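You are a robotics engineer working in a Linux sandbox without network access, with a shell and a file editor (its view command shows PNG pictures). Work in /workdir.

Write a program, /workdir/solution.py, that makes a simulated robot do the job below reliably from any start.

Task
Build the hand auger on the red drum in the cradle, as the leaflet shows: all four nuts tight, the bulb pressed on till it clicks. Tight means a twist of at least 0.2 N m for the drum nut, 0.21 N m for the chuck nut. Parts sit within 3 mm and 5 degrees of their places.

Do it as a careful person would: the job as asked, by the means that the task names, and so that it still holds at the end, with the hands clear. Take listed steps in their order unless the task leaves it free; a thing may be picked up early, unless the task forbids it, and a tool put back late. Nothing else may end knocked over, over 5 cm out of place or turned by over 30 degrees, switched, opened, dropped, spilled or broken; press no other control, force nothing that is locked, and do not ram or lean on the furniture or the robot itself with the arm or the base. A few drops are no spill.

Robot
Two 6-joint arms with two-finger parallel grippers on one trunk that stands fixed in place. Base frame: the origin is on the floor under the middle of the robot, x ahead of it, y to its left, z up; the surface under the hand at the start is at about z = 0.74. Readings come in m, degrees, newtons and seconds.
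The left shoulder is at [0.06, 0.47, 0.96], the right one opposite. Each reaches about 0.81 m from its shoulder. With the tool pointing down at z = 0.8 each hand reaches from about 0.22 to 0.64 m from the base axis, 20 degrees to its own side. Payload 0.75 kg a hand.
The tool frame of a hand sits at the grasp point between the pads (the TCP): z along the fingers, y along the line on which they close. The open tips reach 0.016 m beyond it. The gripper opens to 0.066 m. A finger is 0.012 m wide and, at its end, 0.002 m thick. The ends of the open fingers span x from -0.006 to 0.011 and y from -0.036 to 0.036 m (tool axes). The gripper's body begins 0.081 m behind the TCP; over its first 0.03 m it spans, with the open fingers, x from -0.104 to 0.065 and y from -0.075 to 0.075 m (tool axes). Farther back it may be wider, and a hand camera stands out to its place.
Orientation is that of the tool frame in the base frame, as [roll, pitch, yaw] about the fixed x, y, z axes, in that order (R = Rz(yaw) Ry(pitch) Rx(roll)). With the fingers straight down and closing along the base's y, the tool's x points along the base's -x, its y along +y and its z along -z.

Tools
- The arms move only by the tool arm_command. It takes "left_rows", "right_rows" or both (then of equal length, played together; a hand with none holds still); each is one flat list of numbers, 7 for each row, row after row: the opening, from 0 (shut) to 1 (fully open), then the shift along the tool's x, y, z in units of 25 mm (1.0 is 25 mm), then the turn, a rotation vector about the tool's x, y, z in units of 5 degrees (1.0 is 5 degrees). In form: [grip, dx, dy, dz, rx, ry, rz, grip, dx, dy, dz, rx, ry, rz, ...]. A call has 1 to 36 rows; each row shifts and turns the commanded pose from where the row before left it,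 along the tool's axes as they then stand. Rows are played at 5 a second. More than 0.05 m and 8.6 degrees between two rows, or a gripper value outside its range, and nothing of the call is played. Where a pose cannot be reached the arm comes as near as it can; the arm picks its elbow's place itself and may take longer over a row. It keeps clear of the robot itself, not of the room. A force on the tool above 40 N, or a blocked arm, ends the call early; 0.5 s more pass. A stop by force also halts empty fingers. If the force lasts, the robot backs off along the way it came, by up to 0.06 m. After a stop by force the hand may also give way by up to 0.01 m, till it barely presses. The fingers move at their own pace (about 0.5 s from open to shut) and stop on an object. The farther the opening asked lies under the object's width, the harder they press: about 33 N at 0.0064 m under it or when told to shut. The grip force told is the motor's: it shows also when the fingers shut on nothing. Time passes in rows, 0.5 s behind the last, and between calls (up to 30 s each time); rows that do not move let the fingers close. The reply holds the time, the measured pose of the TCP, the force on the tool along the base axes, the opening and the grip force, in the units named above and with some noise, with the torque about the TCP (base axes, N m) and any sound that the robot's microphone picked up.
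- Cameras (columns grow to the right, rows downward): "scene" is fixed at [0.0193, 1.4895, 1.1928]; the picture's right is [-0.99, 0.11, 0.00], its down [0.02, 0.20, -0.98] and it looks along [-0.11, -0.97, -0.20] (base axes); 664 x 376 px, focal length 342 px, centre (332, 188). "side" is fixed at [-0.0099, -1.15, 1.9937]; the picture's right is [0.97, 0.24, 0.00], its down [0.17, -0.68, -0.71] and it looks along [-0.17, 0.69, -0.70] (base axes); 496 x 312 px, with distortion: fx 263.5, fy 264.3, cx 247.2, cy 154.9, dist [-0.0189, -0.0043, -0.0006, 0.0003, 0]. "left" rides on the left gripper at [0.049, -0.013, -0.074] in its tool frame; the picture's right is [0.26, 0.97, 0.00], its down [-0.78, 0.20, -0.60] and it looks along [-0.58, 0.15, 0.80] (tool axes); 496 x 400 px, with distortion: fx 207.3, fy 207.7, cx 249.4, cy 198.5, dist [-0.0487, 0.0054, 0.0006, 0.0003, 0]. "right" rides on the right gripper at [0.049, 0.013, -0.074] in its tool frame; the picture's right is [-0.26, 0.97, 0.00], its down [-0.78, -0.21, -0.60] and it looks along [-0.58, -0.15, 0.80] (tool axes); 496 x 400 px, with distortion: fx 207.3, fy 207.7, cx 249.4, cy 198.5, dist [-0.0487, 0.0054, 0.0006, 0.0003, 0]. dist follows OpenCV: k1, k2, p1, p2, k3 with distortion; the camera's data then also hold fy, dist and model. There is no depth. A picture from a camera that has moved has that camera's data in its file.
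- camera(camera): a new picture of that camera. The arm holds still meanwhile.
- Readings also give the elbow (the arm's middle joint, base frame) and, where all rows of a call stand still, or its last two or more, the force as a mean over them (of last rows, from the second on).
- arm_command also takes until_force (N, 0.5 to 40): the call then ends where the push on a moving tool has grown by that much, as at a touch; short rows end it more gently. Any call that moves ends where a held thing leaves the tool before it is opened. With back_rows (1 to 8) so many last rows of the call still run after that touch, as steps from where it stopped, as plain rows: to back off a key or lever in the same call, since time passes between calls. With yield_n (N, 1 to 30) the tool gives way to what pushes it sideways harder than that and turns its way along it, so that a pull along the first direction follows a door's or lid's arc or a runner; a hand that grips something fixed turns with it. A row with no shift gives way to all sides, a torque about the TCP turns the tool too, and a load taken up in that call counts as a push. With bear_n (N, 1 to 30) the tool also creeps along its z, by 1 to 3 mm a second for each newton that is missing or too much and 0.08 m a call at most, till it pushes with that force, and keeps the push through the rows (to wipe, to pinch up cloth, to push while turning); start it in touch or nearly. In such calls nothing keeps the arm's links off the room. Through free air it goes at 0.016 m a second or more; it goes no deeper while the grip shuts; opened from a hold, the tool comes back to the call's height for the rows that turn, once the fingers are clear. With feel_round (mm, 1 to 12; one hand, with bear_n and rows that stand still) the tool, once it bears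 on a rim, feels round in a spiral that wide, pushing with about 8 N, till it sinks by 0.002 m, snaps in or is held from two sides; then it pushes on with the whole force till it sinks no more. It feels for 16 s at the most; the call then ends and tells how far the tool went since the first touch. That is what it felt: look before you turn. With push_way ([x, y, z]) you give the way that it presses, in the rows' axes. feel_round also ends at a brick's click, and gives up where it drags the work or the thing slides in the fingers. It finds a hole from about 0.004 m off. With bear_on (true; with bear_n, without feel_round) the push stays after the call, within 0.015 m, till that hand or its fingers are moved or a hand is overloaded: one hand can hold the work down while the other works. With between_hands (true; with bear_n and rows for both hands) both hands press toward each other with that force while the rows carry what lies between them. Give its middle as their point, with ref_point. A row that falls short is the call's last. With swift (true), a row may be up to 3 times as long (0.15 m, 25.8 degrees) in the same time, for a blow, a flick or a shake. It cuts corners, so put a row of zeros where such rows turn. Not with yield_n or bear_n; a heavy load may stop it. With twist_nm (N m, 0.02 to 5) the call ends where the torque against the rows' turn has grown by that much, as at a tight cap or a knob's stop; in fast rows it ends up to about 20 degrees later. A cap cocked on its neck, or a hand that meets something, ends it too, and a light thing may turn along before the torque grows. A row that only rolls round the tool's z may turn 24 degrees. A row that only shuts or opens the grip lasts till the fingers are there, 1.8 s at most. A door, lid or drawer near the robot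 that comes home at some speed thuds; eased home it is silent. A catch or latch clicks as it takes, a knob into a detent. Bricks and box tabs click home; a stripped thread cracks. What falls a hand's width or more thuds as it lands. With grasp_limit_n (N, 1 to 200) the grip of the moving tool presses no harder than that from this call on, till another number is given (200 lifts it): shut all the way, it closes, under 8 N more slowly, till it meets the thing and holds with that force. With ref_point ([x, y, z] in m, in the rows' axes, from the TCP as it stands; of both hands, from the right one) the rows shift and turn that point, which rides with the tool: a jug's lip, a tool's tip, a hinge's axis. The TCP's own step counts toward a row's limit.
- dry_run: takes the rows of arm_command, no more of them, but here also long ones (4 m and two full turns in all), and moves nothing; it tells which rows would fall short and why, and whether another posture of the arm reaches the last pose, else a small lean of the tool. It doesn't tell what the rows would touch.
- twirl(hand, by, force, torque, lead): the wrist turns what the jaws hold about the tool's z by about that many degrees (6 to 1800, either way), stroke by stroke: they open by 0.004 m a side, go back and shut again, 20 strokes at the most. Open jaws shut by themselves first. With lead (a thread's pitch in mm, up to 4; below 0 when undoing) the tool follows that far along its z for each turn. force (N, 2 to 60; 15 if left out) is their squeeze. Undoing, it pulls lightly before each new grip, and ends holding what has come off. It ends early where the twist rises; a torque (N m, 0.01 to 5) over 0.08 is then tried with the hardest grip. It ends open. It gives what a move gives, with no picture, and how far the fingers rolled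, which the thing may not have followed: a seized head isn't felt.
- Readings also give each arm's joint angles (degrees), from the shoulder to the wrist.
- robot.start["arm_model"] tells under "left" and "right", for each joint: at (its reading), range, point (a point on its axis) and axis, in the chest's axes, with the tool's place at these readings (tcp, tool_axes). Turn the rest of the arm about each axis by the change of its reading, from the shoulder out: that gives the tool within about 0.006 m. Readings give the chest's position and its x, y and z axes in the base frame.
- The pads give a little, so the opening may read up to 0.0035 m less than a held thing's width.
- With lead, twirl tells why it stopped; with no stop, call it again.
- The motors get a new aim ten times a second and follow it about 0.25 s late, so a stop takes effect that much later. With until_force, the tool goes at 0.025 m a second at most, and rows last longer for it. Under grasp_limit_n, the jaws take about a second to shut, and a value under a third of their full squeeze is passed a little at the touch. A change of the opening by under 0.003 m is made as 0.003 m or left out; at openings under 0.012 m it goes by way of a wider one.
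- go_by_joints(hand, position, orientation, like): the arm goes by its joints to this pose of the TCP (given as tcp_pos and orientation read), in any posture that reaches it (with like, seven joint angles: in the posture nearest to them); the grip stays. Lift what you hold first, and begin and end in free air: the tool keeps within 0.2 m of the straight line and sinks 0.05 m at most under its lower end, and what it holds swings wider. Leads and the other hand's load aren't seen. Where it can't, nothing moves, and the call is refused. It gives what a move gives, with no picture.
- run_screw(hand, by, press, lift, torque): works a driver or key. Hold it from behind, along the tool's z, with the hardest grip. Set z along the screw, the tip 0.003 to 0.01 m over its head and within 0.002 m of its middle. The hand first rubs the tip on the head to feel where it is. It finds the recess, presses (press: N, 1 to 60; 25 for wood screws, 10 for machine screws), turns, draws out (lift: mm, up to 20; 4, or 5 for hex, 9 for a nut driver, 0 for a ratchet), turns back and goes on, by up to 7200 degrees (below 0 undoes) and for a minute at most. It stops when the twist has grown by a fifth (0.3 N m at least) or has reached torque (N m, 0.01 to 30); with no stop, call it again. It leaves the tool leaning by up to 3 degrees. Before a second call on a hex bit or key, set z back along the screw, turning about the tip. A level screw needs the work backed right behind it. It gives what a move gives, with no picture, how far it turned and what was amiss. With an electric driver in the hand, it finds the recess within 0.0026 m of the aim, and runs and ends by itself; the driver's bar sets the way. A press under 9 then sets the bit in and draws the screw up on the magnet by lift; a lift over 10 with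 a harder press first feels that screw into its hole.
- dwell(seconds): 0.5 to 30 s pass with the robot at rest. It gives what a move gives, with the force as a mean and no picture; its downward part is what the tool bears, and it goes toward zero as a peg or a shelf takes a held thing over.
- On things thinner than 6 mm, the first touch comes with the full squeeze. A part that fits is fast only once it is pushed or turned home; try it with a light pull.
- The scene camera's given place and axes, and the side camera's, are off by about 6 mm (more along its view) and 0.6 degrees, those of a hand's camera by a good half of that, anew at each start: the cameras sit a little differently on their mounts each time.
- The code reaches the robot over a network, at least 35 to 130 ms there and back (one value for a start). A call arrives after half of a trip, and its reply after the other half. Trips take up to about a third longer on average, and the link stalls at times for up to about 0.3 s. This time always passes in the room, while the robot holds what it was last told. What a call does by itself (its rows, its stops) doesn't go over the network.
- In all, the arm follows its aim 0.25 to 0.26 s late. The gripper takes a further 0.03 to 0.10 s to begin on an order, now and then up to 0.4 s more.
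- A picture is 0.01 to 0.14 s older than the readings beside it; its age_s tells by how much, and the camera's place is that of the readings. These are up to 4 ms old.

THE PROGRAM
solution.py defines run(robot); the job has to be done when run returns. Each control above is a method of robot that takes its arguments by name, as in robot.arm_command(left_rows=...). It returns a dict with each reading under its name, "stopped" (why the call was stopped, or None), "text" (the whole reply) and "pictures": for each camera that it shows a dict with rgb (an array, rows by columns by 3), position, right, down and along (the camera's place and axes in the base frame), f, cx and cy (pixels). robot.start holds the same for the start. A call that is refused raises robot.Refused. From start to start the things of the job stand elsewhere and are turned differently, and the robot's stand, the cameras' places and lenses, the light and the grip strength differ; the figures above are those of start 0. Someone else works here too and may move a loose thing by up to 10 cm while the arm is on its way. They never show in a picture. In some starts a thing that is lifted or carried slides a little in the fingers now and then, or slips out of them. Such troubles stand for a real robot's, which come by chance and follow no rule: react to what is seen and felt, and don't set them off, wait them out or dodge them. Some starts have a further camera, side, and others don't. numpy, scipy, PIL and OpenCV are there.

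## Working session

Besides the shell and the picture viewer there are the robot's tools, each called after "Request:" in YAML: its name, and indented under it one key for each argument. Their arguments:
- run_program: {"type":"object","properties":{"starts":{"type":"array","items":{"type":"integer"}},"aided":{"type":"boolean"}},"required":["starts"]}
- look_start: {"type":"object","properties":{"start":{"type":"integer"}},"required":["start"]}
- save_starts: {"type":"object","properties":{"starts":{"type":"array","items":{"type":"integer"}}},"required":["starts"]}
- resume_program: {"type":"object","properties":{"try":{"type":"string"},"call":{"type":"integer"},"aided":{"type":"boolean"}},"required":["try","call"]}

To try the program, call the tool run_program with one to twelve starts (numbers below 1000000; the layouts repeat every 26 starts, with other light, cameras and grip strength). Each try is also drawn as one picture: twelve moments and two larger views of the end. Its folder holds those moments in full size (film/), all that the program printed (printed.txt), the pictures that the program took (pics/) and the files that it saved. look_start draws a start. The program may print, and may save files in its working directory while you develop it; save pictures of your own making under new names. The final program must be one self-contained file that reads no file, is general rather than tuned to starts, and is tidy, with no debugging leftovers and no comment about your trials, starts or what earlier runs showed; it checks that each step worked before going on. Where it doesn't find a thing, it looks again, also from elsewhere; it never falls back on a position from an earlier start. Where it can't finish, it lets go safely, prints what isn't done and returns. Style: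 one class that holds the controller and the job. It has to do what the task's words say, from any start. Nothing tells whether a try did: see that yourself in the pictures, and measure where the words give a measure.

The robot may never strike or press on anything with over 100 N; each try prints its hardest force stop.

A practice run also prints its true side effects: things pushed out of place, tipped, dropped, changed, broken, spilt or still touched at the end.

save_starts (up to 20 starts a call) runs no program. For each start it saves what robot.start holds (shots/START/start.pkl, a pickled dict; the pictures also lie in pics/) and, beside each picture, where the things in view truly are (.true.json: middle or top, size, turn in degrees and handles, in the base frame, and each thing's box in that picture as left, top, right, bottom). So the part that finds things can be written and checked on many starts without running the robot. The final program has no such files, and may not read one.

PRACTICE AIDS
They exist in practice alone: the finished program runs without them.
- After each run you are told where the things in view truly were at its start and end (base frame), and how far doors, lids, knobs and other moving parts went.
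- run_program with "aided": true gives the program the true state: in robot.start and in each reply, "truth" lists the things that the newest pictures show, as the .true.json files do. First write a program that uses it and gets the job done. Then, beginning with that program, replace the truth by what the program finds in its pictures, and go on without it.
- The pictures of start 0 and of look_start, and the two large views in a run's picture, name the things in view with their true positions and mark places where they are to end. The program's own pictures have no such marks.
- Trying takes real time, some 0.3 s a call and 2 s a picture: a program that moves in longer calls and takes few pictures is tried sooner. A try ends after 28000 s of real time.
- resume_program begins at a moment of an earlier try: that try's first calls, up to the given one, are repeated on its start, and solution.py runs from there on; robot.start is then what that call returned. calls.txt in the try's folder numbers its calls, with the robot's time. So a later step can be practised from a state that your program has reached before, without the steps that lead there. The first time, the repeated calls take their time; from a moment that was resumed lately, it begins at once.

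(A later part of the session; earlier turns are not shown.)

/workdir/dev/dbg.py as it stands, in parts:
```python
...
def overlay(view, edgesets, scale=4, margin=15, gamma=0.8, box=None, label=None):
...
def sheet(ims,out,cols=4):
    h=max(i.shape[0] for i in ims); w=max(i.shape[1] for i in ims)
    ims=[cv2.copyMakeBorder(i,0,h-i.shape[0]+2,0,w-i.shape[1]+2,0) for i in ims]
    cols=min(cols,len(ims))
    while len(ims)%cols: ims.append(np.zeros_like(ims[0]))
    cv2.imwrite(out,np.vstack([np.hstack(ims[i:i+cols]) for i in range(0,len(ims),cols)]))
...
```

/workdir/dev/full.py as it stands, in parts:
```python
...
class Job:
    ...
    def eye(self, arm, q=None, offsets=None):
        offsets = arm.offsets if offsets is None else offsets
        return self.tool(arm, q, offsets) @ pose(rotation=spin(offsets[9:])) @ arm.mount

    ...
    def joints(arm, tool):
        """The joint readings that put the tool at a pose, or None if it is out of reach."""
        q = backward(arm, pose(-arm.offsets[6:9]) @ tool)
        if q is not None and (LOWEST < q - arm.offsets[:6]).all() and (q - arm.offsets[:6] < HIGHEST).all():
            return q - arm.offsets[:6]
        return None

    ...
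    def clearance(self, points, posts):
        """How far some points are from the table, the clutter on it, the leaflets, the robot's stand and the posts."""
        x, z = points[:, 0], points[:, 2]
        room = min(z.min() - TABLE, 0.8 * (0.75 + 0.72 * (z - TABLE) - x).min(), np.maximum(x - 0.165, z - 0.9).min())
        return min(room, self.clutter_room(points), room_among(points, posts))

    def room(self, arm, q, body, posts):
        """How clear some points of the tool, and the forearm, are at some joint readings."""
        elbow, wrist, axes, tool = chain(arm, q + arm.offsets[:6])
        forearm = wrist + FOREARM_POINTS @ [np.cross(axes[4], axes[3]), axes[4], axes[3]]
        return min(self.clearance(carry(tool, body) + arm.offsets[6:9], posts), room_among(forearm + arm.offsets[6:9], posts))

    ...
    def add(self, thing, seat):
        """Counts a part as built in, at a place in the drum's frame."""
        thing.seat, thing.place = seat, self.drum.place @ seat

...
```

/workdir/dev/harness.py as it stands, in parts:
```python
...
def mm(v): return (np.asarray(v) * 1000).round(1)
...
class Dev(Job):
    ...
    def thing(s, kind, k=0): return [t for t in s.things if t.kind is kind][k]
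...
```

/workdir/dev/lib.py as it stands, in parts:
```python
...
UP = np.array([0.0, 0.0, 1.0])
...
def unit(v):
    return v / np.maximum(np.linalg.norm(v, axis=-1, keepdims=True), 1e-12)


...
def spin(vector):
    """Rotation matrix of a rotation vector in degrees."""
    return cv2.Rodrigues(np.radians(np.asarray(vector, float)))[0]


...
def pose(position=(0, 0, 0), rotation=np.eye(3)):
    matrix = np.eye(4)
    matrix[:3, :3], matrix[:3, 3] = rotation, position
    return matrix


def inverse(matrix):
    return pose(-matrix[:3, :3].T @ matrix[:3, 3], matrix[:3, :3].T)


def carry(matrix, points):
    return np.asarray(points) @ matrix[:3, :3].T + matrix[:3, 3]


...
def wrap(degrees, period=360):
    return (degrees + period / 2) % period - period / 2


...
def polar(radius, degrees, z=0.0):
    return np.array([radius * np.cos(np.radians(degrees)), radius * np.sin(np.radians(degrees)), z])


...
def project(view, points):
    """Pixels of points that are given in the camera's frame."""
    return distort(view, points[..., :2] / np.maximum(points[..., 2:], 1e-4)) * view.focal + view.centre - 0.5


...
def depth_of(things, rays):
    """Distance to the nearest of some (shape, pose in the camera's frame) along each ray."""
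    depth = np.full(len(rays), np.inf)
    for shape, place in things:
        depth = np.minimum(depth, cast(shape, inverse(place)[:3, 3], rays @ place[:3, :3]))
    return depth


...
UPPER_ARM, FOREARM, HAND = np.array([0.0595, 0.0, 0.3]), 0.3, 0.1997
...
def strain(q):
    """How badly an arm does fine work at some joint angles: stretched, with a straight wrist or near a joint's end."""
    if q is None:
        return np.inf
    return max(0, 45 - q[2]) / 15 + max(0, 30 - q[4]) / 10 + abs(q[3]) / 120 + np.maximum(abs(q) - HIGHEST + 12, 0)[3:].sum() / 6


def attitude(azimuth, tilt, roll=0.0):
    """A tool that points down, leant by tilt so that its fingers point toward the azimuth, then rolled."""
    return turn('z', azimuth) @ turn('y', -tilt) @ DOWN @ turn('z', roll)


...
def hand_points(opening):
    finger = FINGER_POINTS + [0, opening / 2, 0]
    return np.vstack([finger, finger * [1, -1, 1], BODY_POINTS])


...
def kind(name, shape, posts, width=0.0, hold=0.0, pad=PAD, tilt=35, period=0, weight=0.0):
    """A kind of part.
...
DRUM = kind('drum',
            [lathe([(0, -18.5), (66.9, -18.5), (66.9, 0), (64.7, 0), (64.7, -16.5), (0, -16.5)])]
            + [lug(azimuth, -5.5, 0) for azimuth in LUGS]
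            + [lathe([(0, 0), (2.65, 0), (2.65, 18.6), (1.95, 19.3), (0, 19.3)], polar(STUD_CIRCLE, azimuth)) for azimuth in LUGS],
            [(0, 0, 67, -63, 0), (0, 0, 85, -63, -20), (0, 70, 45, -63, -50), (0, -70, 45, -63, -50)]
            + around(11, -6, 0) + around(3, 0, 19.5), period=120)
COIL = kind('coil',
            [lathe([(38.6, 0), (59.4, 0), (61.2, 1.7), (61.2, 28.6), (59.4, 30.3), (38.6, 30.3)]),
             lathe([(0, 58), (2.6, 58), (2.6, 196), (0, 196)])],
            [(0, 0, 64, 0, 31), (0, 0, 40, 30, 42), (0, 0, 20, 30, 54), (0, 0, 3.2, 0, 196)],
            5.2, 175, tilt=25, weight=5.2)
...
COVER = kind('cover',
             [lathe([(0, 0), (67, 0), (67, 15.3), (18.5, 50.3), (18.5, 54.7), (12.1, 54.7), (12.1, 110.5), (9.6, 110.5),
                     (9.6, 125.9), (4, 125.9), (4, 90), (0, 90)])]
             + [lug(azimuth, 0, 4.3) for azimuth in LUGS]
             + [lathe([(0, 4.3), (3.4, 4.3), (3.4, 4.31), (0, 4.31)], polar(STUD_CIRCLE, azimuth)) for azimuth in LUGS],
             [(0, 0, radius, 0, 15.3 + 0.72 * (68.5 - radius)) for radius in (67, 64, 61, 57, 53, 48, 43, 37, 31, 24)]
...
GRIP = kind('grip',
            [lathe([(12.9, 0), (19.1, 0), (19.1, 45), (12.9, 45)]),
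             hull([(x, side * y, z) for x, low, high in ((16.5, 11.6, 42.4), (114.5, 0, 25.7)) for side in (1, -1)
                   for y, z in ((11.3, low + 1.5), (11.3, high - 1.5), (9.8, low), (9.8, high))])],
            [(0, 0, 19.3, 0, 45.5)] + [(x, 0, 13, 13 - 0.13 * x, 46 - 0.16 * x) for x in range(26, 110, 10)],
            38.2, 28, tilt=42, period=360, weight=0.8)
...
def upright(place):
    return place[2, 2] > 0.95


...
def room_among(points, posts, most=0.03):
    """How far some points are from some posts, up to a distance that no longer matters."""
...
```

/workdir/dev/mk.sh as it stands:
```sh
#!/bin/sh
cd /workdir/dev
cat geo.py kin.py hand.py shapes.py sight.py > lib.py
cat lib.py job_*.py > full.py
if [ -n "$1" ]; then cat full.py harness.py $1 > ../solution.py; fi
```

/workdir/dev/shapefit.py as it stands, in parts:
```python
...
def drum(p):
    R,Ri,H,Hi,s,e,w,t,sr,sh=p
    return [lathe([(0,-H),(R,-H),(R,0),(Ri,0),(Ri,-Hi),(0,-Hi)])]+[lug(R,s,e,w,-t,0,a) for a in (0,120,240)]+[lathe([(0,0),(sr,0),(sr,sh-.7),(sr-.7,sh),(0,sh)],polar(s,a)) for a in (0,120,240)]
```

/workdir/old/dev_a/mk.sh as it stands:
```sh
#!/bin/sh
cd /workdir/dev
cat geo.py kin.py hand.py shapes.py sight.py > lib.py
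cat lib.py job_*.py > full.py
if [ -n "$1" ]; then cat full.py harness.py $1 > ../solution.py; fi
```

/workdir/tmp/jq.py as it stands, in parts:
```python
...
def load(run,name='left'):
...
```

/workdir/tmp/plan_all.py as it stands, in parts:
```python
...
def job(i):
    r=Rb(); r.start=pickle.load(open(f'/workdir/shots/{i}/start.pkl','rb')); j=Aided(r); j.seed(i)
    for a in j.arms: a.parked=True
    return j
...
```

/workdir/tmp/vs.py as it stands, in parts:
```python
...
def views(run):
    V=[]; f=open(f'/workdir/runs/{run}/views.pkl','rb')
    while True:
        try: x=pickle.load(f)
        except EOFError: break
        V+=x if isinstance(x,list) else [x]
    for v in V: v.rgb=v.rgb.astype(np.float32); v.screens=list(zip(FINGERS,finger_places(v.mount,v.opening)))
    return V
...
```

```bash
cd /workdir && cat dev/job_3.py dev/job_4.py dev/harness.py dev/e12.py tmp/plan_all.py dev/dbg.py tmp/vs.py
```

```text
    # ------------------------------------------------------------ turning nuts

    def start_nut(self, thing, lug):
        """Sets a drum nut on a stud, where it slides down to the start of its thread."""
        seat = pose(polar(STUD_CIRCLE * MM, lug, NUT_SEAT))
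        goal = self.goal(thing, self.drum.place @ seat, 0.007, 0.035)
        arm = self.fetch(thing, goal)
        self.dock(arm, None, seat @ self.bring(arm, goal), 0.015, 0.012)
        self.release(arm, self.drum.place @ seat, 0.006)
        self.add(thing, pose(UP * 0.0055) @ seat)

    def plan_roll(self, thing):
        """The arm, and the facing, lean and side of a finger's flank, that best roll a drum nut along its rim."""
        top = carry(self.drum.place, [*thing.seat[:2, 3], STUD_TOP])
        outward, best = heading(top - self.drum.place[:3, 3]), (np.inf,)
        for arm in self.arms:
            posts = self.posts(arm, [thing])
            for facing, lean, side in product(outward + np.arange(-55, 56, 10), (-56, -48, -40, 40, 48, 56), (1, -1)):
                cost = 3 * abs(np.cos(np.radians(facing - heading(top - arm.shoulder)))) + abs(abs(lean) - 48) / 20
                for along in np.sign(lean) * np.array([-0.011, 0.015]):
                    tool = flank_at(top + polar(NUT.width / 2, facing) + polar(along, facing - 90), facing, lean, side)
                    cost += self.stance(arm, [tool], 0, posts) / 2 if cost < best[0] else 0
                best = min(best, (cost, arm, facing, lean, side), key=lambda way: way[0])
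        if best[0] == np.inf:
            raise Trouble('a drum nut is out of reach')
        return best[1:]

    def roll_nut(self, thing):
        """Runs a drum nut down its stud by stroking its rim with the flank of the shut fingers."""
        arm, facing, lean, side = self.plan_roll(thing)
        first, last = sorted(np.sign(lean) * np.array([-0.011, 0.015]))
        site, push = self.drum.place, -polar(5.5, facing)

        def tool(along, gap, rise=0.0):
            top = carry(site, [*thing.seat[:2, 3], STUD_TOP + rise])
            return flank_at(top + polar(NUT.width / 2 + gap, facing) + polar(along, facing - 90), facing, lean, side)

        self.set_grip(arm, 0, 0)
        self.travel(arm, tool(first, 0.008, 0.025))
        site = self.inspect(arm, part=thing).site
        self.line(arm, tool(first, 0.007), 0.01)
        self.settle(arm, tool(first, 0.005), FLANK * [1, side, 1], MM, tries=2)
        cycle = [(first, -0.002, push / 2)] + [(along, -0.002, push) for along in np.linspace(first, last, 4)]
        cycle += [(last, 0.003, 0.0)] + [(along, 0.005, 0.0) for along in np.linspace(last, first, 3)]
        cycle = [(self.joints(arm, tool(along, gap)), force) for along, gap, force in cycle]
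        for _ in range(3 + int(np.clip(thing.seat[2, 3] - NUT_SEAT, 0, 0.007) / 0.0008)):
            self.drive(arm, 3 * cycle)
            self.rebase(arm, cycle[-1][0], 0.3)
        self.line(arm, tool(first, 0.01, 0.025), 0.012)
        self.add(thing, pose([*thing.seat[:2, 3], NUT_SEAT]))

    def plan_pinch(self, thing, middle, point, shortest, longest, tips):
        """The (cost, arm, tilt, azimuths) of the best clockwise stroke of the fingers about an upright axis."""
        best = (np.inf,)
        for arm, tilt in product(self.arms, (25, 32, 39, 45, 50)):
            azimuths, posts = heading(middle - arm.shoulder) + np.arange(120, -121, -3), self.posts(arm, [thing])
            costs = [self.stance(arm, [hand_at(middle, point, azimuth, tilt)], thing.kind.width + 0.005, posts, tips)
                     for azimuth in azimuths]
            for count in range(shortest // 3 + 1, longest // 3 + 2):
                worst = np.lib.stride_tricks.sliding_window_view(costs, count).max(1)
                cost = worst.min() + tilt / 30 + 4 * np.log(longest / (3 * count - 3))
                best = min(best, (cost, arm, tilt, azimuths[worst.argmin():][:count]), key=lambda way: way[0])
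        return best

    def twist(self, arm):
        """The clockwise twist on what the fingers hold, from the last joint's torque."""
        along = self.tool(arm)[:3, 2]
        return (self.reply[arm.name + '_ft_torque'] @ along + 0.07) / along[2]

    def stroke(self, arm, path, push, width, rows):
        """Grips a nut and turns it along some joint readings; tells the highest twist felt after each few rows."""
        self.set_grip(arm, 0, 3)
        peak = 0.0
        for first in range(0, len(path), rows):
            if arm.opening < width - 0.003 or not self.drive(arm, [(q, push) for q in path[first:first + rows]]):
                break
            peak = max(peak, self.twist(arm))
        return peak

    def tighten_nut(self, thing):
        """Tightens a drum nut with the fingertips; where the cover is in their way, they slide down it to the nut."""
        top = carry(self.drum.place, [*thing.seat[:2, 3], STUD_TOP])
        ways = [(*self.plan_pinch(thing, top - UP * depth, TIP, 9, 27, tips), aim, push)
                for depth, tips, aim, push in ((0.008, MM, 0.007, 0.0), (0.0025, -MM, 0.005, -3 * UP))]
        way = ways[ways[1][0] + 3 < ways[0][0]]
        if way[0] == np.inf:
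            raise Trouble('a drum nut is out of reach')
        _, arm, tilt, azimuths, depth, push = way
        azimuths = np.linspace(azimuths[0], azimuths[-1], len(azimuths) // 2 + 2)

        def tool(azimuth, rise):
            return hand_at(top + UP * rise + polar(MM, azimuth), TIP, azimuth, tilt)

        self.set_grip(arm, NUT.width + 0.006, 0)
        self.travel(arm, tool(azimuths[0], 0.012))
        peaks = []
        while len(peaks) < 3 or len(peaks) < 8 and sorted(peaks)[-2] < 0.25:
            self.line(arm, tool(azimuths[0], 0.005), 0.01)
            top = carry(self.inspect(arm, part=thing).site, [*thing.seat[:2, 3], STUD_TOP])
            if thing.seat[2, 3] > NUT_SEAT + 0.8 * MM or len(peaks) == 4 and max(peaks) < 0.12:
                break
            self.settle(arm, tool(azimuths[0], 0.003), TIP, 0.7 * MM, tries=3)
            self.drive(arm, [(self.joints(arm, tool(azimuths[0], -rise)), push) for rise in (MM, depth, depth)])
            peaks.append(self.stroke(arm, [self.joints(arm, tool(azimuth, -depth)) for azimuth in azimuths[1:]], push, NUT.width, 1))
            self.set_grip(arm, NUT.width + 0.006)
            self.line(arm, pose(UP * (depth + 0.006)) @ self.tool(arm), 0.008)
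        self.line(arm, pose(UP * 0.02) @ self.tool(arm), 0.012)
        return max(peaks, default=0.0)

    def screw_chuck(self, thing):
        """Screws the chuck nut down, stroke by stroke, till it is tight."""
        middle = self.drum.place[:3, 3] + UP * (SHOULDER + 0.02)
        cost, *way = self.plan_pinch(thing, middle, PAD, 30, 180, 2 * MM)
        if cost == np.inf:
            raise Trouble('the chuck nut is out of reach')
        arm, tilt, azimuths = way
        azimuths, opening = azimuths[::2], CHUCK.width + 0.012
        self.set_grip(arm, opening, 0)
        self.travel(arm, hand_at(middle + UP * HOVER, PAD, azimuths[0], tilt))
        self.line(arm, hand_at(middle, PAD, azimuths[0], tilt), 0.012)
        middle = carry(self.inspect(arm, part=thing).site, UP * (SHOULDER + 0.02))
        path = [self.joints(arm, hand_at(middle, PAD, azimuth, tilt)) for azimuth in azimuths]
        turned, peak = 0, 0.0
        while peak < 0.15 and turned < 5000:
            self.settle(arm, self.tool(arm, path[0]), PAD, MM, tries=2)
            peak = self.stroke(arm, path[1:], -1.5 * UP, CHUCK.width, 10)
            turned += azimuths[0] - azimuths[-1]
            self.set_grip(arm, opening)
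            self.follow(arm, path[::-1])
        return peak

    # ------------------------------------------------------------ finding things

    def survey(self, arm):
        """Takes pictures of the arm's half of the table from well above everything."""
        for x, y, tilt in ((0.58, 0.36, 20), (0.56, 0.14, 20), (0.43, 0.1, 5), (0.28, 0.1, 0), (0.28, 0.36, 0), (0.43, 0.36, 5)):
            self.travel(arm, pose([x, y * arm.side, 1.0], attitude(0, tilt)))
            self.overview.append(self.look(arm))
import os; os.environ["OMP_NUM_THREADS"]=os.environ["OPENBLAS_NUM_THREADS"]="1"

import pickle, time, sys, os, json, glob
np.set_printoptions(precision=2, suppress=True, linewidth=170)
KINDS = {k.name: k for k in (DRUM, COIL, COVER, RING, GRIP, COLLET, NUT, CHUCK, BULB)}
NAMES = {'auger drum': DRUM, 'cable coil': COIL, 'drum cover': COVER, 'thrust ring': RING, 'pistol grip': GRIP, 'cable collet': COLLET,
         'drum nut': NUT, 'chuck nut': CHUCK, 'auger bulb': BULB}
def notes(j): return [l for l in j.reply['text'].split('\n') if l and not l.startswith(('left_', 'right_', 'chest', 'clock', 'left joints', 'right joints', 'taken', 'stopped', 'stops so'))]
class Spy:
    def __init__(s, robot, calls=0):
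        s.robot = robot; s.start = robot.start; s.Refused = robot.Refused; s.calls = calls; s.log = []; s.truth = robot.start.get('truth'); s.tag = ''
    def __getattr__(s, name):
        def call(**kw):
            r = getattr(s.robot, name)(**kw); s.calls += 1
            if r.get('truth') is not None and name == 'camera': s.truth = r['truth']
            s.log.append(dict(n=s.calls, name=name, kw=kw, tag=s.tag, r={k: v for k, v in r.items() if k not in ('pictures',)}))
            if r.get('stopped'): print(f'  [{s.calls}] stopped:', r['stopped'][:150], flush=True)
            elif name != 'camera' and 'short' in r.get('text', ''): print(f'  [{s.calls}] short:', [l[:150] for l in r['text'].split('\n') if 'short' in l], flush=True)
            for l in r.get('text', '').split('\n'):
                if 'sound' in l or 'heard' in l: print(f'  [{s.calls}]', l[:150], flush=True)
            return r
        return call
def mm(v): return (np.asarray(v) * 1000).round(1)
def r2(v): return np.round(v, 2)
class Dev(Job):
    def __init__(s, robot):
        s.views = []; s.t0 = time.time(); s.c0 = time.process_time(); super().__init__(Spy(robot))
    def look(s, arm):
        v = super().look(arm); v.n = s.robot.calls; v.tag = s.robot.tag; v.truth = s.robot.truth
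        w = Bag(**vars(v)); w.rgb = v.rgb.astype(np.uint8); w.arm = arm.name; w.screens = None; w.tool = s.tool(arm); w.mount = arm.mount; w.offsets = arm.offsets
        w.things = [(t.kind.name, t.place.copy()) for t in s.things]; w.held = arm.held and (arm.held.kind.name, arm.held.grasp.copy())
        with open('views.pkl', 'ab') as f: pickle.dump(w, f)
        return v
    def say(s, *a): print(f'[{s.robot.calls} {s.reply["clock"]:.0f}s {time.time() - s.t0:.0f} {time.process_time() - s.c0:.0f}]', *a, flush=True)
    def dump(s): pickle.dump(s.robot.log, open('log.pkl', 'wb'))
    def mark(s, name):
        d = {k: v for k, v in vars(s).items() if k not in ('robot', 'views', 'reply', 'fitted', 'overview')}
        pickle.dump((s.robot.calls, d), open(f'state_{name}.pkl', 'wb')); s.say('MARK', name); s.dump()
    @classmethod
    def resume(c, robot, path):
        s = c.__new__(c); calls, d = pickle.load(open(path, 'rb')); vars(s).update(d); s.robot = Spy(robot, calls); s.t0 = time.time(); s.c0 = time.process_time(); s.sense(robot.start)
        for t in s.things:
            t.kind = KINDS.get(t.kind.name, t.kind)
            if not hasattr(t, 'seat'): t.seat = np.eye(4) if t.kind is DRUM else None
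        for a in s.arms:
            if not hasattr(a, 'parked'): a.parked = False
        return s
    def seed(s, truth):
        s.junk = []; s.things = []
        for t in truth:
            if t['name'] in NAMES: s.things.append(Bag(kind=NAMES[t['name']], place=place_of(t), seat=None))
            elif t['name'] != 'leaflet' and 'foot_top_z' in t and t['foot_top_z'][1] < .95 and t['foot_top_z'][0] > .73: s.junk.append((np.array(t['centre']), t['size'], t['yaw'], t['foot_top_z'][1] - .01 * (t['name'] == 'auger parts board')))
        s.drum = s.thing(DRUM); s.drum.seat = np.eye(4)
    def thing(s, kind, k=0): return [t for t in s.things if t.kind is kind][k]
    def tru(s, kind, at=None):
        c = [t for t in s.robot.truth or [] if NAMES.get(t['name']) is kind]
        if not c: return None
        t = min(c, key=lambda t: np.linalg.norm(np.array(t['centre']) - (0 if at is None else at)))
        return t['centre'], t['yaw'], t['tilt'], t['foot_top_z']
    def plan(s, thing, goal):
        r = super().plan(thing, goal); s.say('plan', thing.kind.name, mm(thing.place[:3, 3]), r[0].name, 'tilt', r[1], 'az', round(wrap(r[2] + heading(thing.place[:3, 0]))), 'direct' if r[3] is goal else ('via', mm(r[3].place[:3, 3]), r2(r[3].place[:3, 2]))); return r
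    def refine(s, thing, *a, **k):
        p = thing.place[:3, 3]; f = super().refine(thing, *a, **k); s.say('  refine', mm(thing.place[:3, 3] - p), 'lean', r2(np.degrees(thing.place[:2, 2])), r2(f.scores), 'err', mm(f.error[:3])); return f
    def gauge_grasp(s, arm):
        f = super().gauge_grasp(arm); W = s.tool(arm) @ arm.held.grasp
        s.say('  grasp', mm(f.x[:3]), r2(f.x[3:]), r2(f.score), 'open', arm.opening, s.reply[arm.name + '_grip_force'], 'lean', r2(np.degrees(W[:2, 2])), 'true', (s.tru(arm.held.kind, W[:3, 3]) or [0] * 3)[2]); return f
    def inspect(s, arm, witness=None, part=None):
        f = super().inspect(arm, witness, part); x = f.x
        s.say('  inspect', mm(x[:3]), x[3:6].round(1), 'cable', mm(x[6:8]), 'part', mm(x[8:11]), x[11:14].round(1), *(('wit', mm(x[14:17])) if witness else ()), r2(f.scores), *(('seat', mm(part.seat[2, 3]), s.tru(part.kind, part.place[:3, 3])) if part else ())); return f
    def settle(s, arm, tool, point=PAD, *a, **k):
        r = super().settle(arm, tool, point, *a, **k); s.last_settle = mm(s.miss(arm, tool, point)[:3]); return r
    def lower(s, arm, goal, point, *a):
        r = super().lower(arm, goal, point, *a); s.say('  lower', s.last_settle if hasattr(s, 'last_settle') else '', '->', mm(s.miss(arm, goal, point)[:3]), 'foot z', mm((s.tool(arm) @ arm.held.grasp)[2, 3] - s.drum.place[2, 3]), 'F', s.reply[arm.name + '_force']); return r
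    def bring(s, arm, goal):
        r = super().bring(arm, goal); s.say('  bring az', round(heading(s.tool(arm)[:3, 1]) - 90), 'q', arm.q.round(), 'turned', round(heading(r[:3, 0]))); return r
    def stroke(s, arm, *a):
        s.tw = []; r = super().stroke(arm, *a); s.say('  stroke', r2(s.tw), 'open', arm.opening); return r
    def twist(s, arm):
        r = super().twist(arm); s.tw.append(r); return r
    def plan_roll(s, thing):
        r = super().plan_roll(thing); s.say('  plan roll', r[0].name, r2(r[1:])); return r
    def plan_pinch(s, *a):
        r = super().plan_pinch(*a); s.say('  plan pinch', r2(r[0]), *((r[1].name, r[2], r[3][[0, -1]].round()) if len(r) > 1 else ())); return r
    def report(s, arm, *kinds):
        s.look(arm); s.say('TRUE', *[(k.name, s.tru(k, s.drum.place[:3, 3])) for k in kinds])
def union(truths):
    out = []
    for T in truths:
        for t in T:
            if not any(o['name'] == t['name'] and np.allclose(o['centre'], t['centre'], atol=.004) for o in out): out.append(t)
    return out
class Aided(Dev):
    junk = []
    def clutter_room(s, points):
        room = .03
        for c, size, yaw, top in s.junk:
            if points[:, 2].min() > top + room: continue
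            p = abs((points[:, :2] - c[:2]) @ turn('z', yaw)[:2, :2]) - np.array(size[:2]) / 2
            room = min(room, np.maximum(p.max(1), points[:, 2] - top).min())
        return room
    def free_room(s, spot, posts):
        room = min([1] + [(abs((spot[:2] - c[:2]) @ turn('z', yaw)[:2, :2]) - np.array(size[:2]) / 2).max() for c, size, yaw, top in s.junk])
        return min(room, (np.linalg.norm(posts[:, :2] - spot[:2], axis=1) - posts[:, 2]).min())
    def find(s, thing):
        p = thing.place[:3, 3]; arm = min(s.arms, key=lambda a: np.linalg.norm((a.shoulder - p)[:2])); h = thing.kind.posts[:, 4].max()
        s.set_grip(arm, OPENING, 0)
        T = next(T for T in (s.vantage(arm, p + UP * h * .3, sw, ti, 0, np.array([-.02, 0, .075 + .35 * h])) for sw, ti in ((0, 20), (0, 35), (20, 35), (-20, 35), (0, 50))) if T is not None)
        s.travel(arm, T); v = s.look(arm)
        c = [place_of(x) for x in s.robot.truth if NAMES.get(x['name']) is thing.kind and x['centre'][2] < .85 and x['foot_top_z'][0] < .77]
        if c: thing.place = min(c, key=lambda q: np.linalg.norm(q[:3, 3] - p))
        s.say('find', thing.kind.name, 'moved', mm(thing.place[:3, 3] - p)); s.refine(thing, [v], (.006, .006, .002))
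def layout_of(start):
    return next(i for i in range(26) if np.allclose(pickle.load(open(f'/workdir/shots/{i}/start.pkl', 'rb'))['left_tcp_pos'], start['left_tcp_pos'], atol=.001))
def place_of(t):
    k = NAMES[t['name']]; c = np.array(t['centre']); p = np.r_[c[:2], t['foot_top_z'][0]]; yaw = t['yaw']
    if k is DRUM: return pose([c[0] - .012, c[1], RIM])
    if k is COVER: yaw += 90; p -= polar(.012, yaw)
    if k is GRIP: p -= polar(.0475, yaw)
    if t['tilt'] > 60: R = turn('z', yaw) @ turn('y', t['tilt']); return pose(c - R[:, 2] * t['size'][2] / 2, R)
    return pose(p, turn('z', yaw))
def run(robot):
    import traceback
    out = sys.stdout; sys.stdout = open('out.txt', 'w', buffering=1)
    j = begin(robot)
    try: main(j)
    except Exception: traceback.print_exc(file=sys.stdout); print('CRASH', file=out)
    finally: j.dump(); j.say('end'); sys.stdout = out
def begin(robot): return Aided(robot)
def main(j):
    L,R=j.arms; j.park(R); j.robot.tag='cam'
    for a in (L,R): j.robot.tag='cam'; j.gauge_camera(a); j.robot.tag='survey'; j.survey(a)
    T=union([v.truth for v in j.overview]); pickle.dump(T,open('truth.pkl','wb')); j.seed(T); j.robot.tag='gauge'
    for a in (R,L):
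        j.gauge_arm(a); j.say(a.offsets[:6],a.offsets[6:9]*1000,a.offsets[9:],j.drum.place[:3,3]*1000,heading(j.drum.place[:3,0]),len(j.sightings),np.sqrt(np.mean(j.fitted.fun[25:]**2)))
    j.say([t.kind.name for t in j.things]); j.mark('gauged')
import sys; sys.path.insert(0,'/workdir')
exec(open('/workdir/dev/full.py').read()+open('/workdir/dev/harness.py').read())
class Rb:
    Refused=Exception
def job(i):
    r=Rb(); r.start=pickle.load(open(f'/workdir/shots/{i}/start.pkl','rb')); j=Aided(r); j.seed(i)
    for a in j.arms: a.parked=True
    return j
if __name__=='__main__':
  for i in map(int,sys.argv[1:]):
    j=job(i); D=j.drum.place; out=[]; t0=time.process_time(); j.say=lambda *a: None
    def P(t,seat,low,high,free=False):
        g=j.goal(t,D@seat,low,high,free)
        try:
            a,ti,az,to=j.plan(t,g); o=f'{t.kind.name}:{a.name[0]}{ti}'
            for k in range(2):
                if to is g: break
                t.place=to.place; a,ti,az,to=j.plan(t,g); o+=f'>{a.name[0]}{ti}'
            if to is not g: o+='???'
        except Trouble: o=t.kind.name+':FAIL'
        out.append(o); j.add(t,seat)
    get=lambda k:[t for t in j.things if t.kind is k]
    for t in get(COIL): P(t,pose(-UP*.019),0,.055)
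    for t in get(COVER): P(t,np.eye(4),0,.195)
    for t,lug in zip(get(NUT),LUGS):
        P(t,pose(polar(.082,lug,NUT_SEAT)),.007,.035)
    for t in get(NUT):
        try: r=j.plan_roll(t); out.append(f'roll:{r[0].name[0]}{r[1]:.0f},{r[2]},{r[3]}')
        except Trouble: out.append('roll:FAIL')
        top=carry(D,[*t.seat[:2,3],STUD_TOP]); w=[j.plan_pinch(t,top-UP*d,TIP,9,27,tp) for d,tp in ((.008,MM),(.0025,-MM))]; k=int(w[1][0]+3<w[0][0]); r=w[k]
        out.append('pinch:FAIL' if len(r)<2 else f'{"FC"[k]}{r[0]:.1f}{r[1].name[0]}{r[2]}[{r[3][0]:.0f},{r[3][-1]:.0f}]')
    for k,h,drop,yaw in ((RING,COLLAR,.035,0),(GRIP,COLLAR+.0083,.02,-112),(COLLET,NECK_TOP,0,0),(CHUCK,SHOULDER+.008,0,0)):
        for t in get(k): P(t,pose(UP*h,turn('z',yaw)),drop,CABLE_TOP+.015-h,True)
    for t in get(CHUCK):
        r=j.plan_pinch(t,D[:3,3]+UP*(SHOULDER+.02),PAD,30,180,.002); out.append('FAIL' if len(r)<2 else f'{r[0]:.1f}{r[1].name[0]}{r[2]}[{r[3][0]:.0f},{r[3][-1]:.0f}]')
    for t in get(BULB): P(t,pose(UP*(CABLE_TOP-.011)),0,.03)
    print(i,D[:2,3].round(3),*out,f'{time.process_time()-t0:.0f}s',flush=True)
import cv2,numpy as np,pickle,sys
sys.path.insert(0,'/workdir/dev')
np.set_printoptions(precision=3, suppress=True, linewidth=170)
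def overlay(view, edgesets, scale=4, margin=15, gamma=0.8, box=None, label=None):
    pts=np.vstack([e.pixels for e in edgesets]) if edgesets else np.array([[0,0],[495,399.]])
    H,W=view.rgb.shape[:2]
    if len(pts)==0: pts=np.array([[0,0],[W-1,H-1.]])
    x0,y0=np.maximum(pts.min(0)-margin,0).astype(int); x1,y1=np.minimum(pts.max(0)+margin,[W,H]).astype(int)
    if box: x0,y0,x1,y1=box
    im=(255*(view.rgb[y0:y1,x0:x1,::-1]/255)**gamma).astype(np.uint8)
    if scale>20: scale=scale/max(im.shape[:2])
    im=cv2.resize(im,None,fx=scale,fy=scale,interpolation=cv2.INTER_CUBIC)
    for e in edgesets:
        for p,o in zip(e.pixels,e.outer):
            q=((p-[x0,y0]+0.5)*scale-0.5)
            cv2.circle(im,tuple((q*16).round().astype(int)),16 if scale>2.5 else 8,(0,255,0) if o else (255,255,0),-1,cv2.LINE_AA,4)
    if W==496 and H==400: im=cv2.rotate(im,cv2.ROTATE_180)
    if label: cv2.putText(im,label,(3,12),0,0.45,(0,255,255),1)
    return im
def sheet(ims,out,cols=4):
    h=max(i.shape[0] for i in ims); w=max(i.shape[1] for i in ims)
    ims=[cv2.copyMakeBorder(i,0,h-i.shape[0]+2,0,w-i.shape[1]+2,0) for i in ims]
    cols=min(cols,len(ims))
    while len(ims)%cols: ims.append(np.zeros_like(ims[0]))
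    cv2.imwrite(out,np.vstack([np.hstack(ims[i:i+cols]) for i in range(0,len(ims),cols)]))
def plot(series,w=380,h=280,title='',lines=True):
    im=np.full((h,w,3),255,np.uint8); P=np.vstack([np.c_[x,y] for x,y in series]); lo,hi=P.min(0),P.max(0); hi=np.maximum(hi,lo+1e-9)
    for k,(x,y) in enumerate(series):
        c=[(200,0,0),(0,0,220),(0,150,0),(0,140,200),(160,0,160),(0,0,0)][k%6]
        p=np.c_[10+(np.array(x)-lo[0])/(hi[0]-lo[0])*(w-20),h-10-(np.array(y)-lo[1])/(hi[1]-lo[1])*(h-40)].astype(np.int32)
        if lines: cv2.polylines(im,[p],False,c,1,cv2.LINE_AA)
        for q in p: cv2.circle(im,tuple(map(int,q)),2,c,-1)
    cv2.putText(im,title+' x[%.2f,%.2f] y[%.2f,%.2f]'%(lo[0],hi[0],lo[1],hi[1]),(4,14),0,0.42,(0,0,0),1)
    return im
import sys; sys.path.insert(0,'/workdir/dev')
from lib import *; from dbg import *
def views(run):
    V=[]; f=open(f'/workdir/runs/{run}/views.pkl','rb')
    while True:
        try: x=pickle.load(f)
        except EOFError: break
        V+=x if isinstance(x,list) else [x]
    for v in V: v.rgb=v.rgb.astype(np.float32); v.screens=list(zip(FINGERS,finger_places(v.mount,v.opening)))
    return V
if __name__=='__main__':
    V=views(sys.argv[1]); a,b=int(sys.argv[2]),int(sys.argv[3]); sc=float(sys.argv[4]) if len(sys.argv)>4 else .75
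    sheet([overlay(v,[],sc,label=f'{v.n} {v.tag}') for v in V if a<=v.n<=b],'/workdir/tmp/v.png',int(3/sc+.01))
```

View /workdir/start0/pics/000_scene.png

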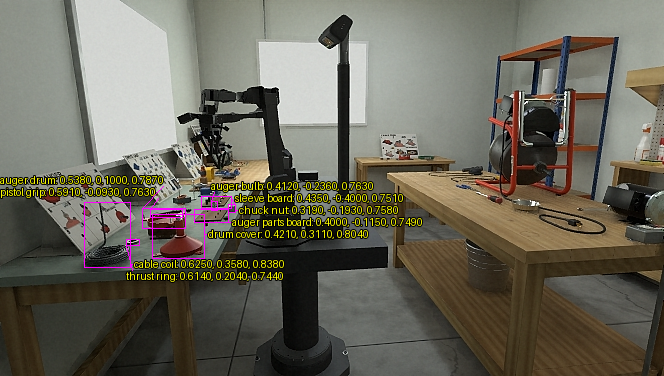

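```bash
cd /workdir && python3 - <<'E'
import sys; sys.path.insert(0,'tmp')
from vs import *
V=[v for v in views('043_start8') if v.tag=='survey']
sheet([overlay(v,[],.8,label=f'{v.n} {v.arm}') for v in V],'tmp/v.png',4)
E
cat > tmp/tt.py <<'E'
import glob,pickle
def rundir(i): return [d for d in sorted(glob.glob(f'/workdir/runs/04[345]_start{i}')) if glob.glob(d+'/state_gauged.pkl')][-1]
def truth(i): return pickle.load(open(rundir(i)+'/truth.pkl','rb'))
E
python3 - <<'E'
import sys; sys.path.insert(0,'/workdir/tmp')
from tt import *
import numpy as np
N={'auger drum':'D','cable coil':'coil','drum cover':'cov','thrust ring':'ring','pistol grip':'grip','cable collet':'col','drum nut':'n','chuck nut':'ch','auger bulb':'bu','auger parts board':'B'}
for i in range(26):
    T=truth(i); print(i,' '.join(f"{N[t['name']]}({t['centre'][0]*1000:.0f},{t['centre'][1]*1000:.0f}{','+str(round(t['yaw'])) if t['name'] in('pistol grip','auger parts board') else ''}{'^' if t['foot_top_z'][0]>.745 and N[t['name']]!='D' else ''})" for k in N for t in T if t['name']==k))
print(truth(8)[0])
print(sorted({t['name'] for i in range(26) for t in truth(i)}))
E
```

```text
0 D(538,100) coil(625,358) cov(421,311) ring(614,204) grip(591,-93,2) col(393,27) n(321,-46) n(661,-163) n(530,-211) ch(319,-193) bu(412,-236) B(400,-115,-90)
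1 D(538,150) coil(616,353) cov(421,361) ring(462,-199) grip(592,-63,100) col(543,-157) n(648,72) n(391,-172) n(336,-197) ch(406,197) bu(396,95) B(400,-65,-90)
2 D(537,100) coil(640,359) cov(421,311) ring(393,120) grip(537,-121,-138) col(356,19) n(405,4) n(402,59) n(457,-246) ch(545,-257) bu(362,-251) B(400,-115,-90)
3 D(488,0) coil(584,179) cov(349,228) ring(615,-79) grip(594,-179,-11) col(341,-49) n(337,66) n(353,-201^) n(468,-320) ch(484,-237) bu(485,-150) B(328,-242,-97)
4 D(538,100) coil(582,264) cov(404,321) ring(604,96) grip(603,-148,-153) col(360,114) n(396,63) n(333,-176) n(313,-113) ch(306,-43) bu(501,-148) B(400,-115,-90)
5 D(437,150) coil(529,358) cov(330,414) ring(499,17) grip(571,177,104) col(297,1) n(312,96) n(286,-140) n(278,218) ch(499,-168) bu(384,22^) B(388,-60,-94)
6 D(488,200) coil(581,463) cov(371,411) ring(620,252) grip(553,-77,-94) col(288,107) n(633,175) n(303,190) n(363,156) ch(393,-144) bu(480,53) B(350,-15,-90)
7 D(487,100) coil(584,302) cov(369,315) ring(627,87) grip(565,-82,92) col(361,58) n(308,137) n(656,-111) n(465,-65) ch(312,-55^) bu(345,5) B(348,-129,-91)
8 D(488,100) coil(567,314) cov(339,320) ring(322,149) grip(636,67,-102) col(438,-256) n(305,-239) n(421,-199^) n(347,88) ch(560,-65) bu(642,-48) B(455,-155,-85)
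9 D(488,150) coil(496,421) cov(363,387) ring(503,257) grip(551,-72,-146) col(312,201) n(307,138) n(299,-44^) n(458,40) ch(325,63) bu(276,85) B(349,-94,-85)
10 D(488,-100) coil(579,143) cov(363,145) ring(594,-119) grip(565,-301,-55) col(299,-381) n(279,-113) n(465,-340) n(317,-42) ch(472,-281) bu(356,-451) B(348,-300,-76)
11 D(487,200) coil(557,374) cov(359,418) ring(616,114) grip(552,-105,88) col(603,210) n(377,153) n(285,-121) n(459,-41) ch(299,184) bu(503,50) B(350,-15,-90)
12 D(488,100) coil(570,310) cov(381,344) ring(468,-25) grip(619,134,-77) col(462,-123) n(346,125) n(293,-230) n(468,-25) ch(311,-77^) bu(285,129) B(350,-115,-90)
13 D(488,50) coil(579,308) cov(357,276) ring(303,36) grip(623,-241,163) col(369,23) n(464,-152^) n(498,-315) n(602,-102) ch(291,-266) bu(307,-178) B(410,-172,-87)
14 D(538,200) coil(631,380) cov(444,430) ring(613,98) grip(635,-46,145) col(535,-158) n(303,-22) n(394,55^) n(449,-159) ch(391,185) bu(662,242) B(425,-15,-77)
15 D(487,100) coil(575,281) cov(356,376) ring(534,-85) grip(699,-129,-123) col(562,-208) n(374,76) n(325,105) n(528,-21) ch(366,164) bu(613,62) B(350,-115,-90)
16 D(537,50) coil(611,325) cov(404,257) ring(343,63) grip(544,-124,94) col(328,-145) n(419,-148^) n(385,-295) n(583,-243) ch(420,34) bu(384,130) B(407,-167,-91)
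17 D(538,100) coil(606,293) cov(403,356) ring(354,179) grip(635,-116,75) col(521,-69) n(354,21) n(523,-147) n(379,98) ch(661,121) bu(365,-250) B(400,-115,-90)
18 D(487,150) coil(563,362) cov(373,396) ring(339,218) grip(613,206,93) col(567,-27) n(278,60) n(353,-194) n(448,0) ch(519,12) bu(270,-88) B(350,-65,-90)
19 D(487,0) coil(564,251) cov(372,220) ring(523,105) grip(511,-195,-121) col(431,-260^) n(601,-134) n(369,-9) n(267,-290) ch(617,-257) bu(318,-359) B(372,-208,-84)
20 D(488,0) coil(542,186) cov(338,220) ring(578,-315) grip(513,-165,-52) col(702,-265) n(425,-172) n(391,-332) n(352,64) ch(283,-344) bu(322,-73) B(350,-215,-90)
21 D(538,50) coil(578,294) cov(359,271) ring(553,154) grip(616,-114,-157) col(493,-239) n(503,-133) n(379,39) n(366,-26) ch(334,-303) bu(310,-117) B(400,-165,-90)
22 D(538,150) coil(615,335) cov(398,361) ring(512,-19) grip(621,-141,96) col(393,195) n(362,66) n(424,-197) n(362,-199) ch(550,-131) bu(323,-82) B(400,-65,-90)
23 D(488,50) coil(563,284) cov(373,236) ring(607,-166) grip(540,-282,67) col(364,51) n(536,-112) n(464,-173) n(406,-286) ch(350,108) bu(325,6) B(350,-165,-90)
24 D(488,0) coil(554,212) cov(343,231) ring(350,61) grip(482,-181,84) col(461,-323) n(359,-227^) n(616,-74) n(345,-342) ch(286,-40) bu(365,-69) B(350,-215,-90)
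25 D(588,0) coil(674,179) cov(484,197) ring(405,1) grip(723,-228,-92) col(478,-65) n(617,-267) n(458,56) n(477,-20) ch(549,-240) bu(433,-355) B(450,-215,-90)
{'name': 'cable coil', 'centre': [0.567, 0.314, 0.838], 'size': [0.127, 0.127, 0.196], 'yaw': -96.0, 'tilt': 0, 'foot_top_z': [0.74, 0.936]}
['auger bulb', 'auger drum', 'auger parts board', 'bracket rest', 'brush bracket', 'cable coil', 'cable collet', 'chuck nut', 'cooling fan', 'drum cover', 'drum nut', 'end shield', 'field stack', 'leaflet', 'light switch rocker', 'long sleeve', 'motor armature', 'pistol grip', 'short sleeve', 'sleeve board', 'thick washer', 'thrust ring', 'thumb nut']
```

View /workdir/tmp/v.png

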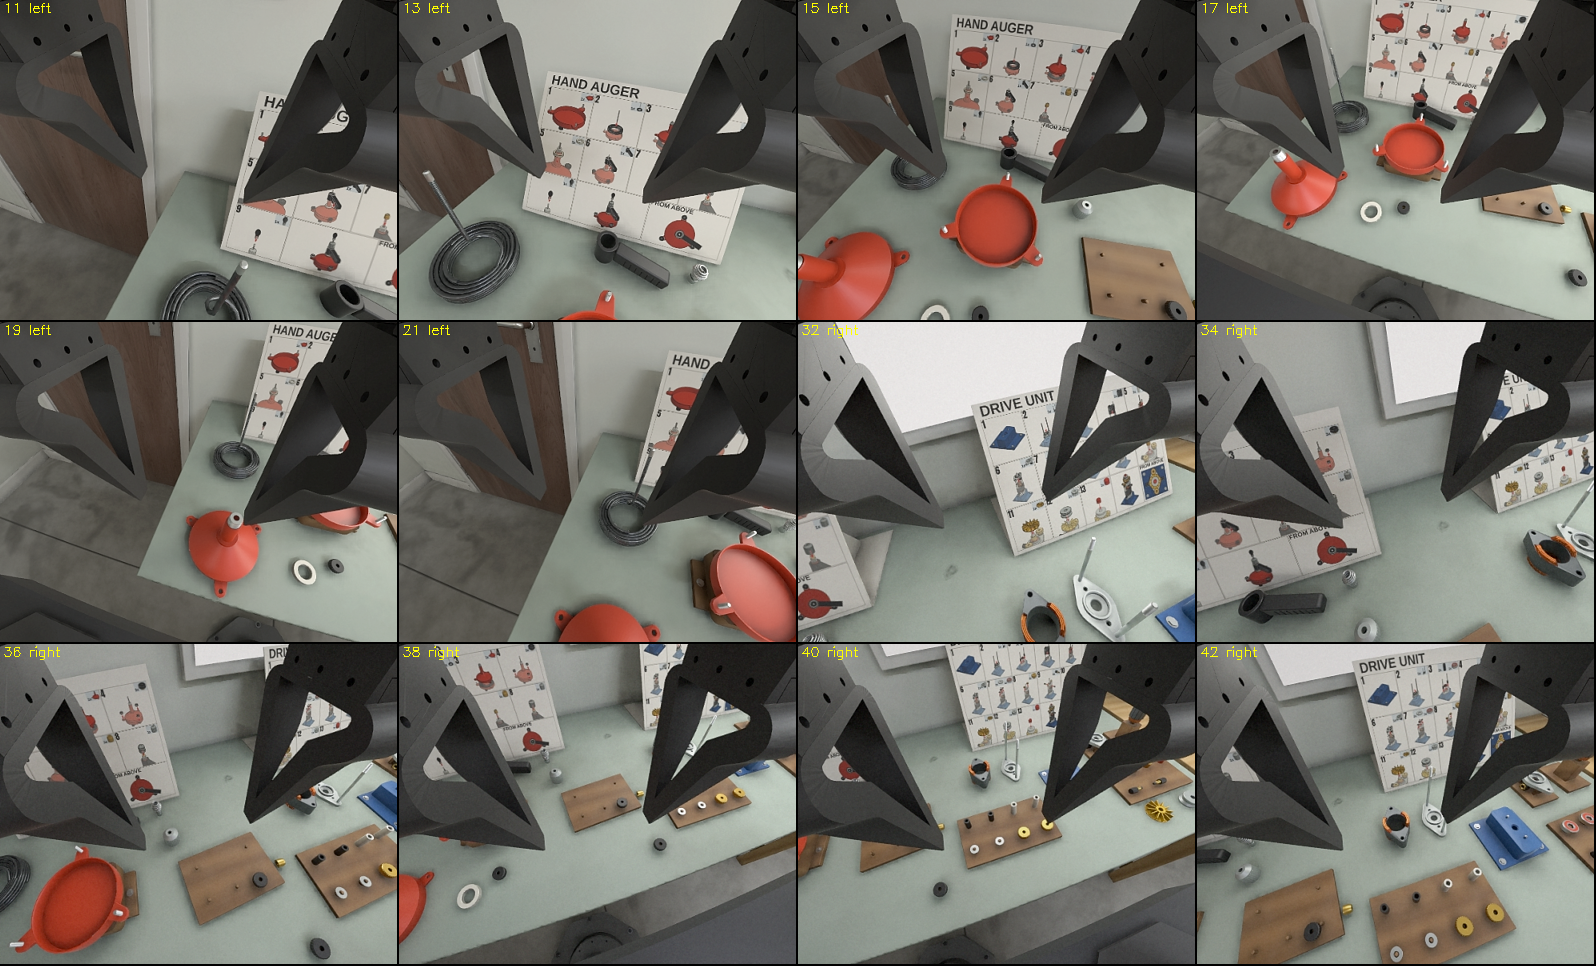

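```bash
cd /workdir && dev/mk.sh && sed -i "s/j=Aided(r); j.seed(i)/j=Aided(r); j.seed(truth(i))/; s#^class Rb:#sys.path.insert(0,'/workdir/tmp'); from tt import *\nclass Rb:#" tmp/plan_all.py && cat > tmp/feas.py <<'E'
import sys; sys.path.insert(0,'/workdir/tmp')
from plan_all import *
def best(j,t,banks=(0,)):
    k=t.kind; res=[]
    for a in j.arms:
        posts=j.posts(a,[t]); P=hand_points(k.width+.012); body=P[P[:,2]<-.005]; tips=P[P[:,2]>=-.005]
        if np.linalg.norm(t.place[:2,3]-a.shoulder[:2])>.77: continue
        for hold in ([k.hold] if k is not GRIP else [.028,.038]):
          p=carry(t.place,UP*hold)
          for bank in banks:
            for ti in range(-40,56,5):
                for az in range(0,360,5):
                    R=attitude(az,ti); R=spin(bank*polar(1,az))@R
                    w=p-R@(k.pad+HAND*UP); d=np.linalg.norm(w-a.shoulder)
                    if d>.603: continue
                    T=pose(p-R@k.pad,R); q=j.joints(a,T)
                    if q is None: continue
                    res.append((d,a,T,q,ti,az,bank,posts,body,tips,P))
    res.sort(key=lambda r:max(r[0],.56)+strain(r[3])*1e-3); top=None
    for d,a,T,q,ti,az,bank,posts,body,tips,P in res:
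        if j.clearance(carry(T,body[::9]),posts)<0.002: continue
        r=j.room(a,q,body,posts)
        if r<.0025 or j.clearance(carry(T,tips),posts)<0: continue
        if room_among(carry(inverse(t.place)@T,P),k.posts)<.003-abs(bank)*.0003: continue
        return d,f'{a.name[0]} d{d*1000:.0f} t{ti} az{wrap(az):.0f} b{bank} room{r*1000:.0f}'
    return 9,'NONE'
for i in map(int,sys.argv[1:]):
    j=job(i); D=j.drum.place; parts=[t for t in j.things if t.kind not in (DRUM,COIL,COVER) and upright(t.place)]
    A=[best(j,t) for t in parts]
    j.add(j.thing(COIL),pose(-UP*.019)); j.add(j.thing(COVER),np.eye(4))
    B=[best(j,t) for t in parts]
    for t,a,b in zip(parts,A,B):
        if min(a[0],b[0])>.585 or b[0]>.585: print(i,t.kind.name,mm(t.place[:2,3]),'| before',a[1],'| after',b[1],*(['| banked',best(j,t,(-20,-10,10,20))[1]] if b[0]>.595 else []),flush=True)
E
export OMP_NUM_THREADS=1 OPENBLAS_NUM_THREADS=1; (python3 tmp/feas.py $(seq 0 12) > tmp/fa.txt 2>&1 &  python3 tmp/feas.py $(seq 13 25) > tmp/fb.txt 2>&1; wait); cat tmp/fa.txt tmp/fb.txt
```

```text
1 nut [648.  72.] | before NONE | after NONE | banked NONE
3 ring [615. -79.] | before r d589 t-25 az-135 b0 room7 | after r d589 t-25 az-135 b0 room7
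4 ring [604.  96.] | before NONE | after NONE | banked NONE
7 ring [627.  87.] | before NONE | after NONE | banked NONE
9 nut [458.  40.] | before NONE | after NONE | banked r d546 t-20 az-85 b20 room16
10 ring [ 594. -119.] | before NONE | after NONE | banked NONE
11 ring [616. 114.] | before l d576 t30 az0 b0 room3 | after l d585 t-30 az105 b0 room3
14 ring [613.  98.] | before NONE | after NONE | banked NONE
14 grip [673.9 -73.2] | before NONE | after NONE | banked r d565 t55 az10 b20 room21
15 grip [724.9 -89.2] | before NONE | after NONE | banked NONE
15 bulb [613.  62.] | before NONE | after NONE | banked NONE
17 chuck [661. 121.] | before NONE | after NONE | banked NONE
21 ring [553. 154.] | before l d586 t0 az55 b0 room3 | after l d589 t-10 az55 b0 room6
25 grip [ 724.7 -180.5] | before NONE | after NONE | banked r d558 t55 az45 b-20 room16
```

```bash
cd /workdir && python3 - <<'E'
import sys; sys.path.insert(0,'tmp')
from vs import *; from tt import *
ims=[]
for i,p in ((4,(.604,.096)),(7,(.627,.087)),(9,(.458,.04)),(10,(.594,-.119)),(14,(.613,.098)),(15,(.613,.062)),(17,(.661,.121)),(1,(.648,.072))):
    V=[v for v in views(rundir(i).split('/')[-1]) if v.tag in('survey','gauge')]
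    c=[]
    for v in V:
        P=carry(inverse(v.pose),np.array([*p,.745])); u=project(v,P)
        if P[2]>0 and 40<u[0]<450 and 40<u[1]<360 and np.isinf(depth_of(v.screens,unit(P)[None]))[0]: c.append((-v.pose[0,3]+ .0,v,u))
    c.sort(key=lambda x:x[0])
    for _,v,u in c[:2]:
        b=(int(np.clip(u[0]-90,0,316)),int(np.clip(u[1]-70,0,260))); ims.append(overlay(v,[],2.2,box=(*b,b[0]+180,b[1]+140),label=f'L{i} {v.n} {v.arm}'))
sheet(ims,'tmp/v.png',4)
E
```

```text
(no output)
```

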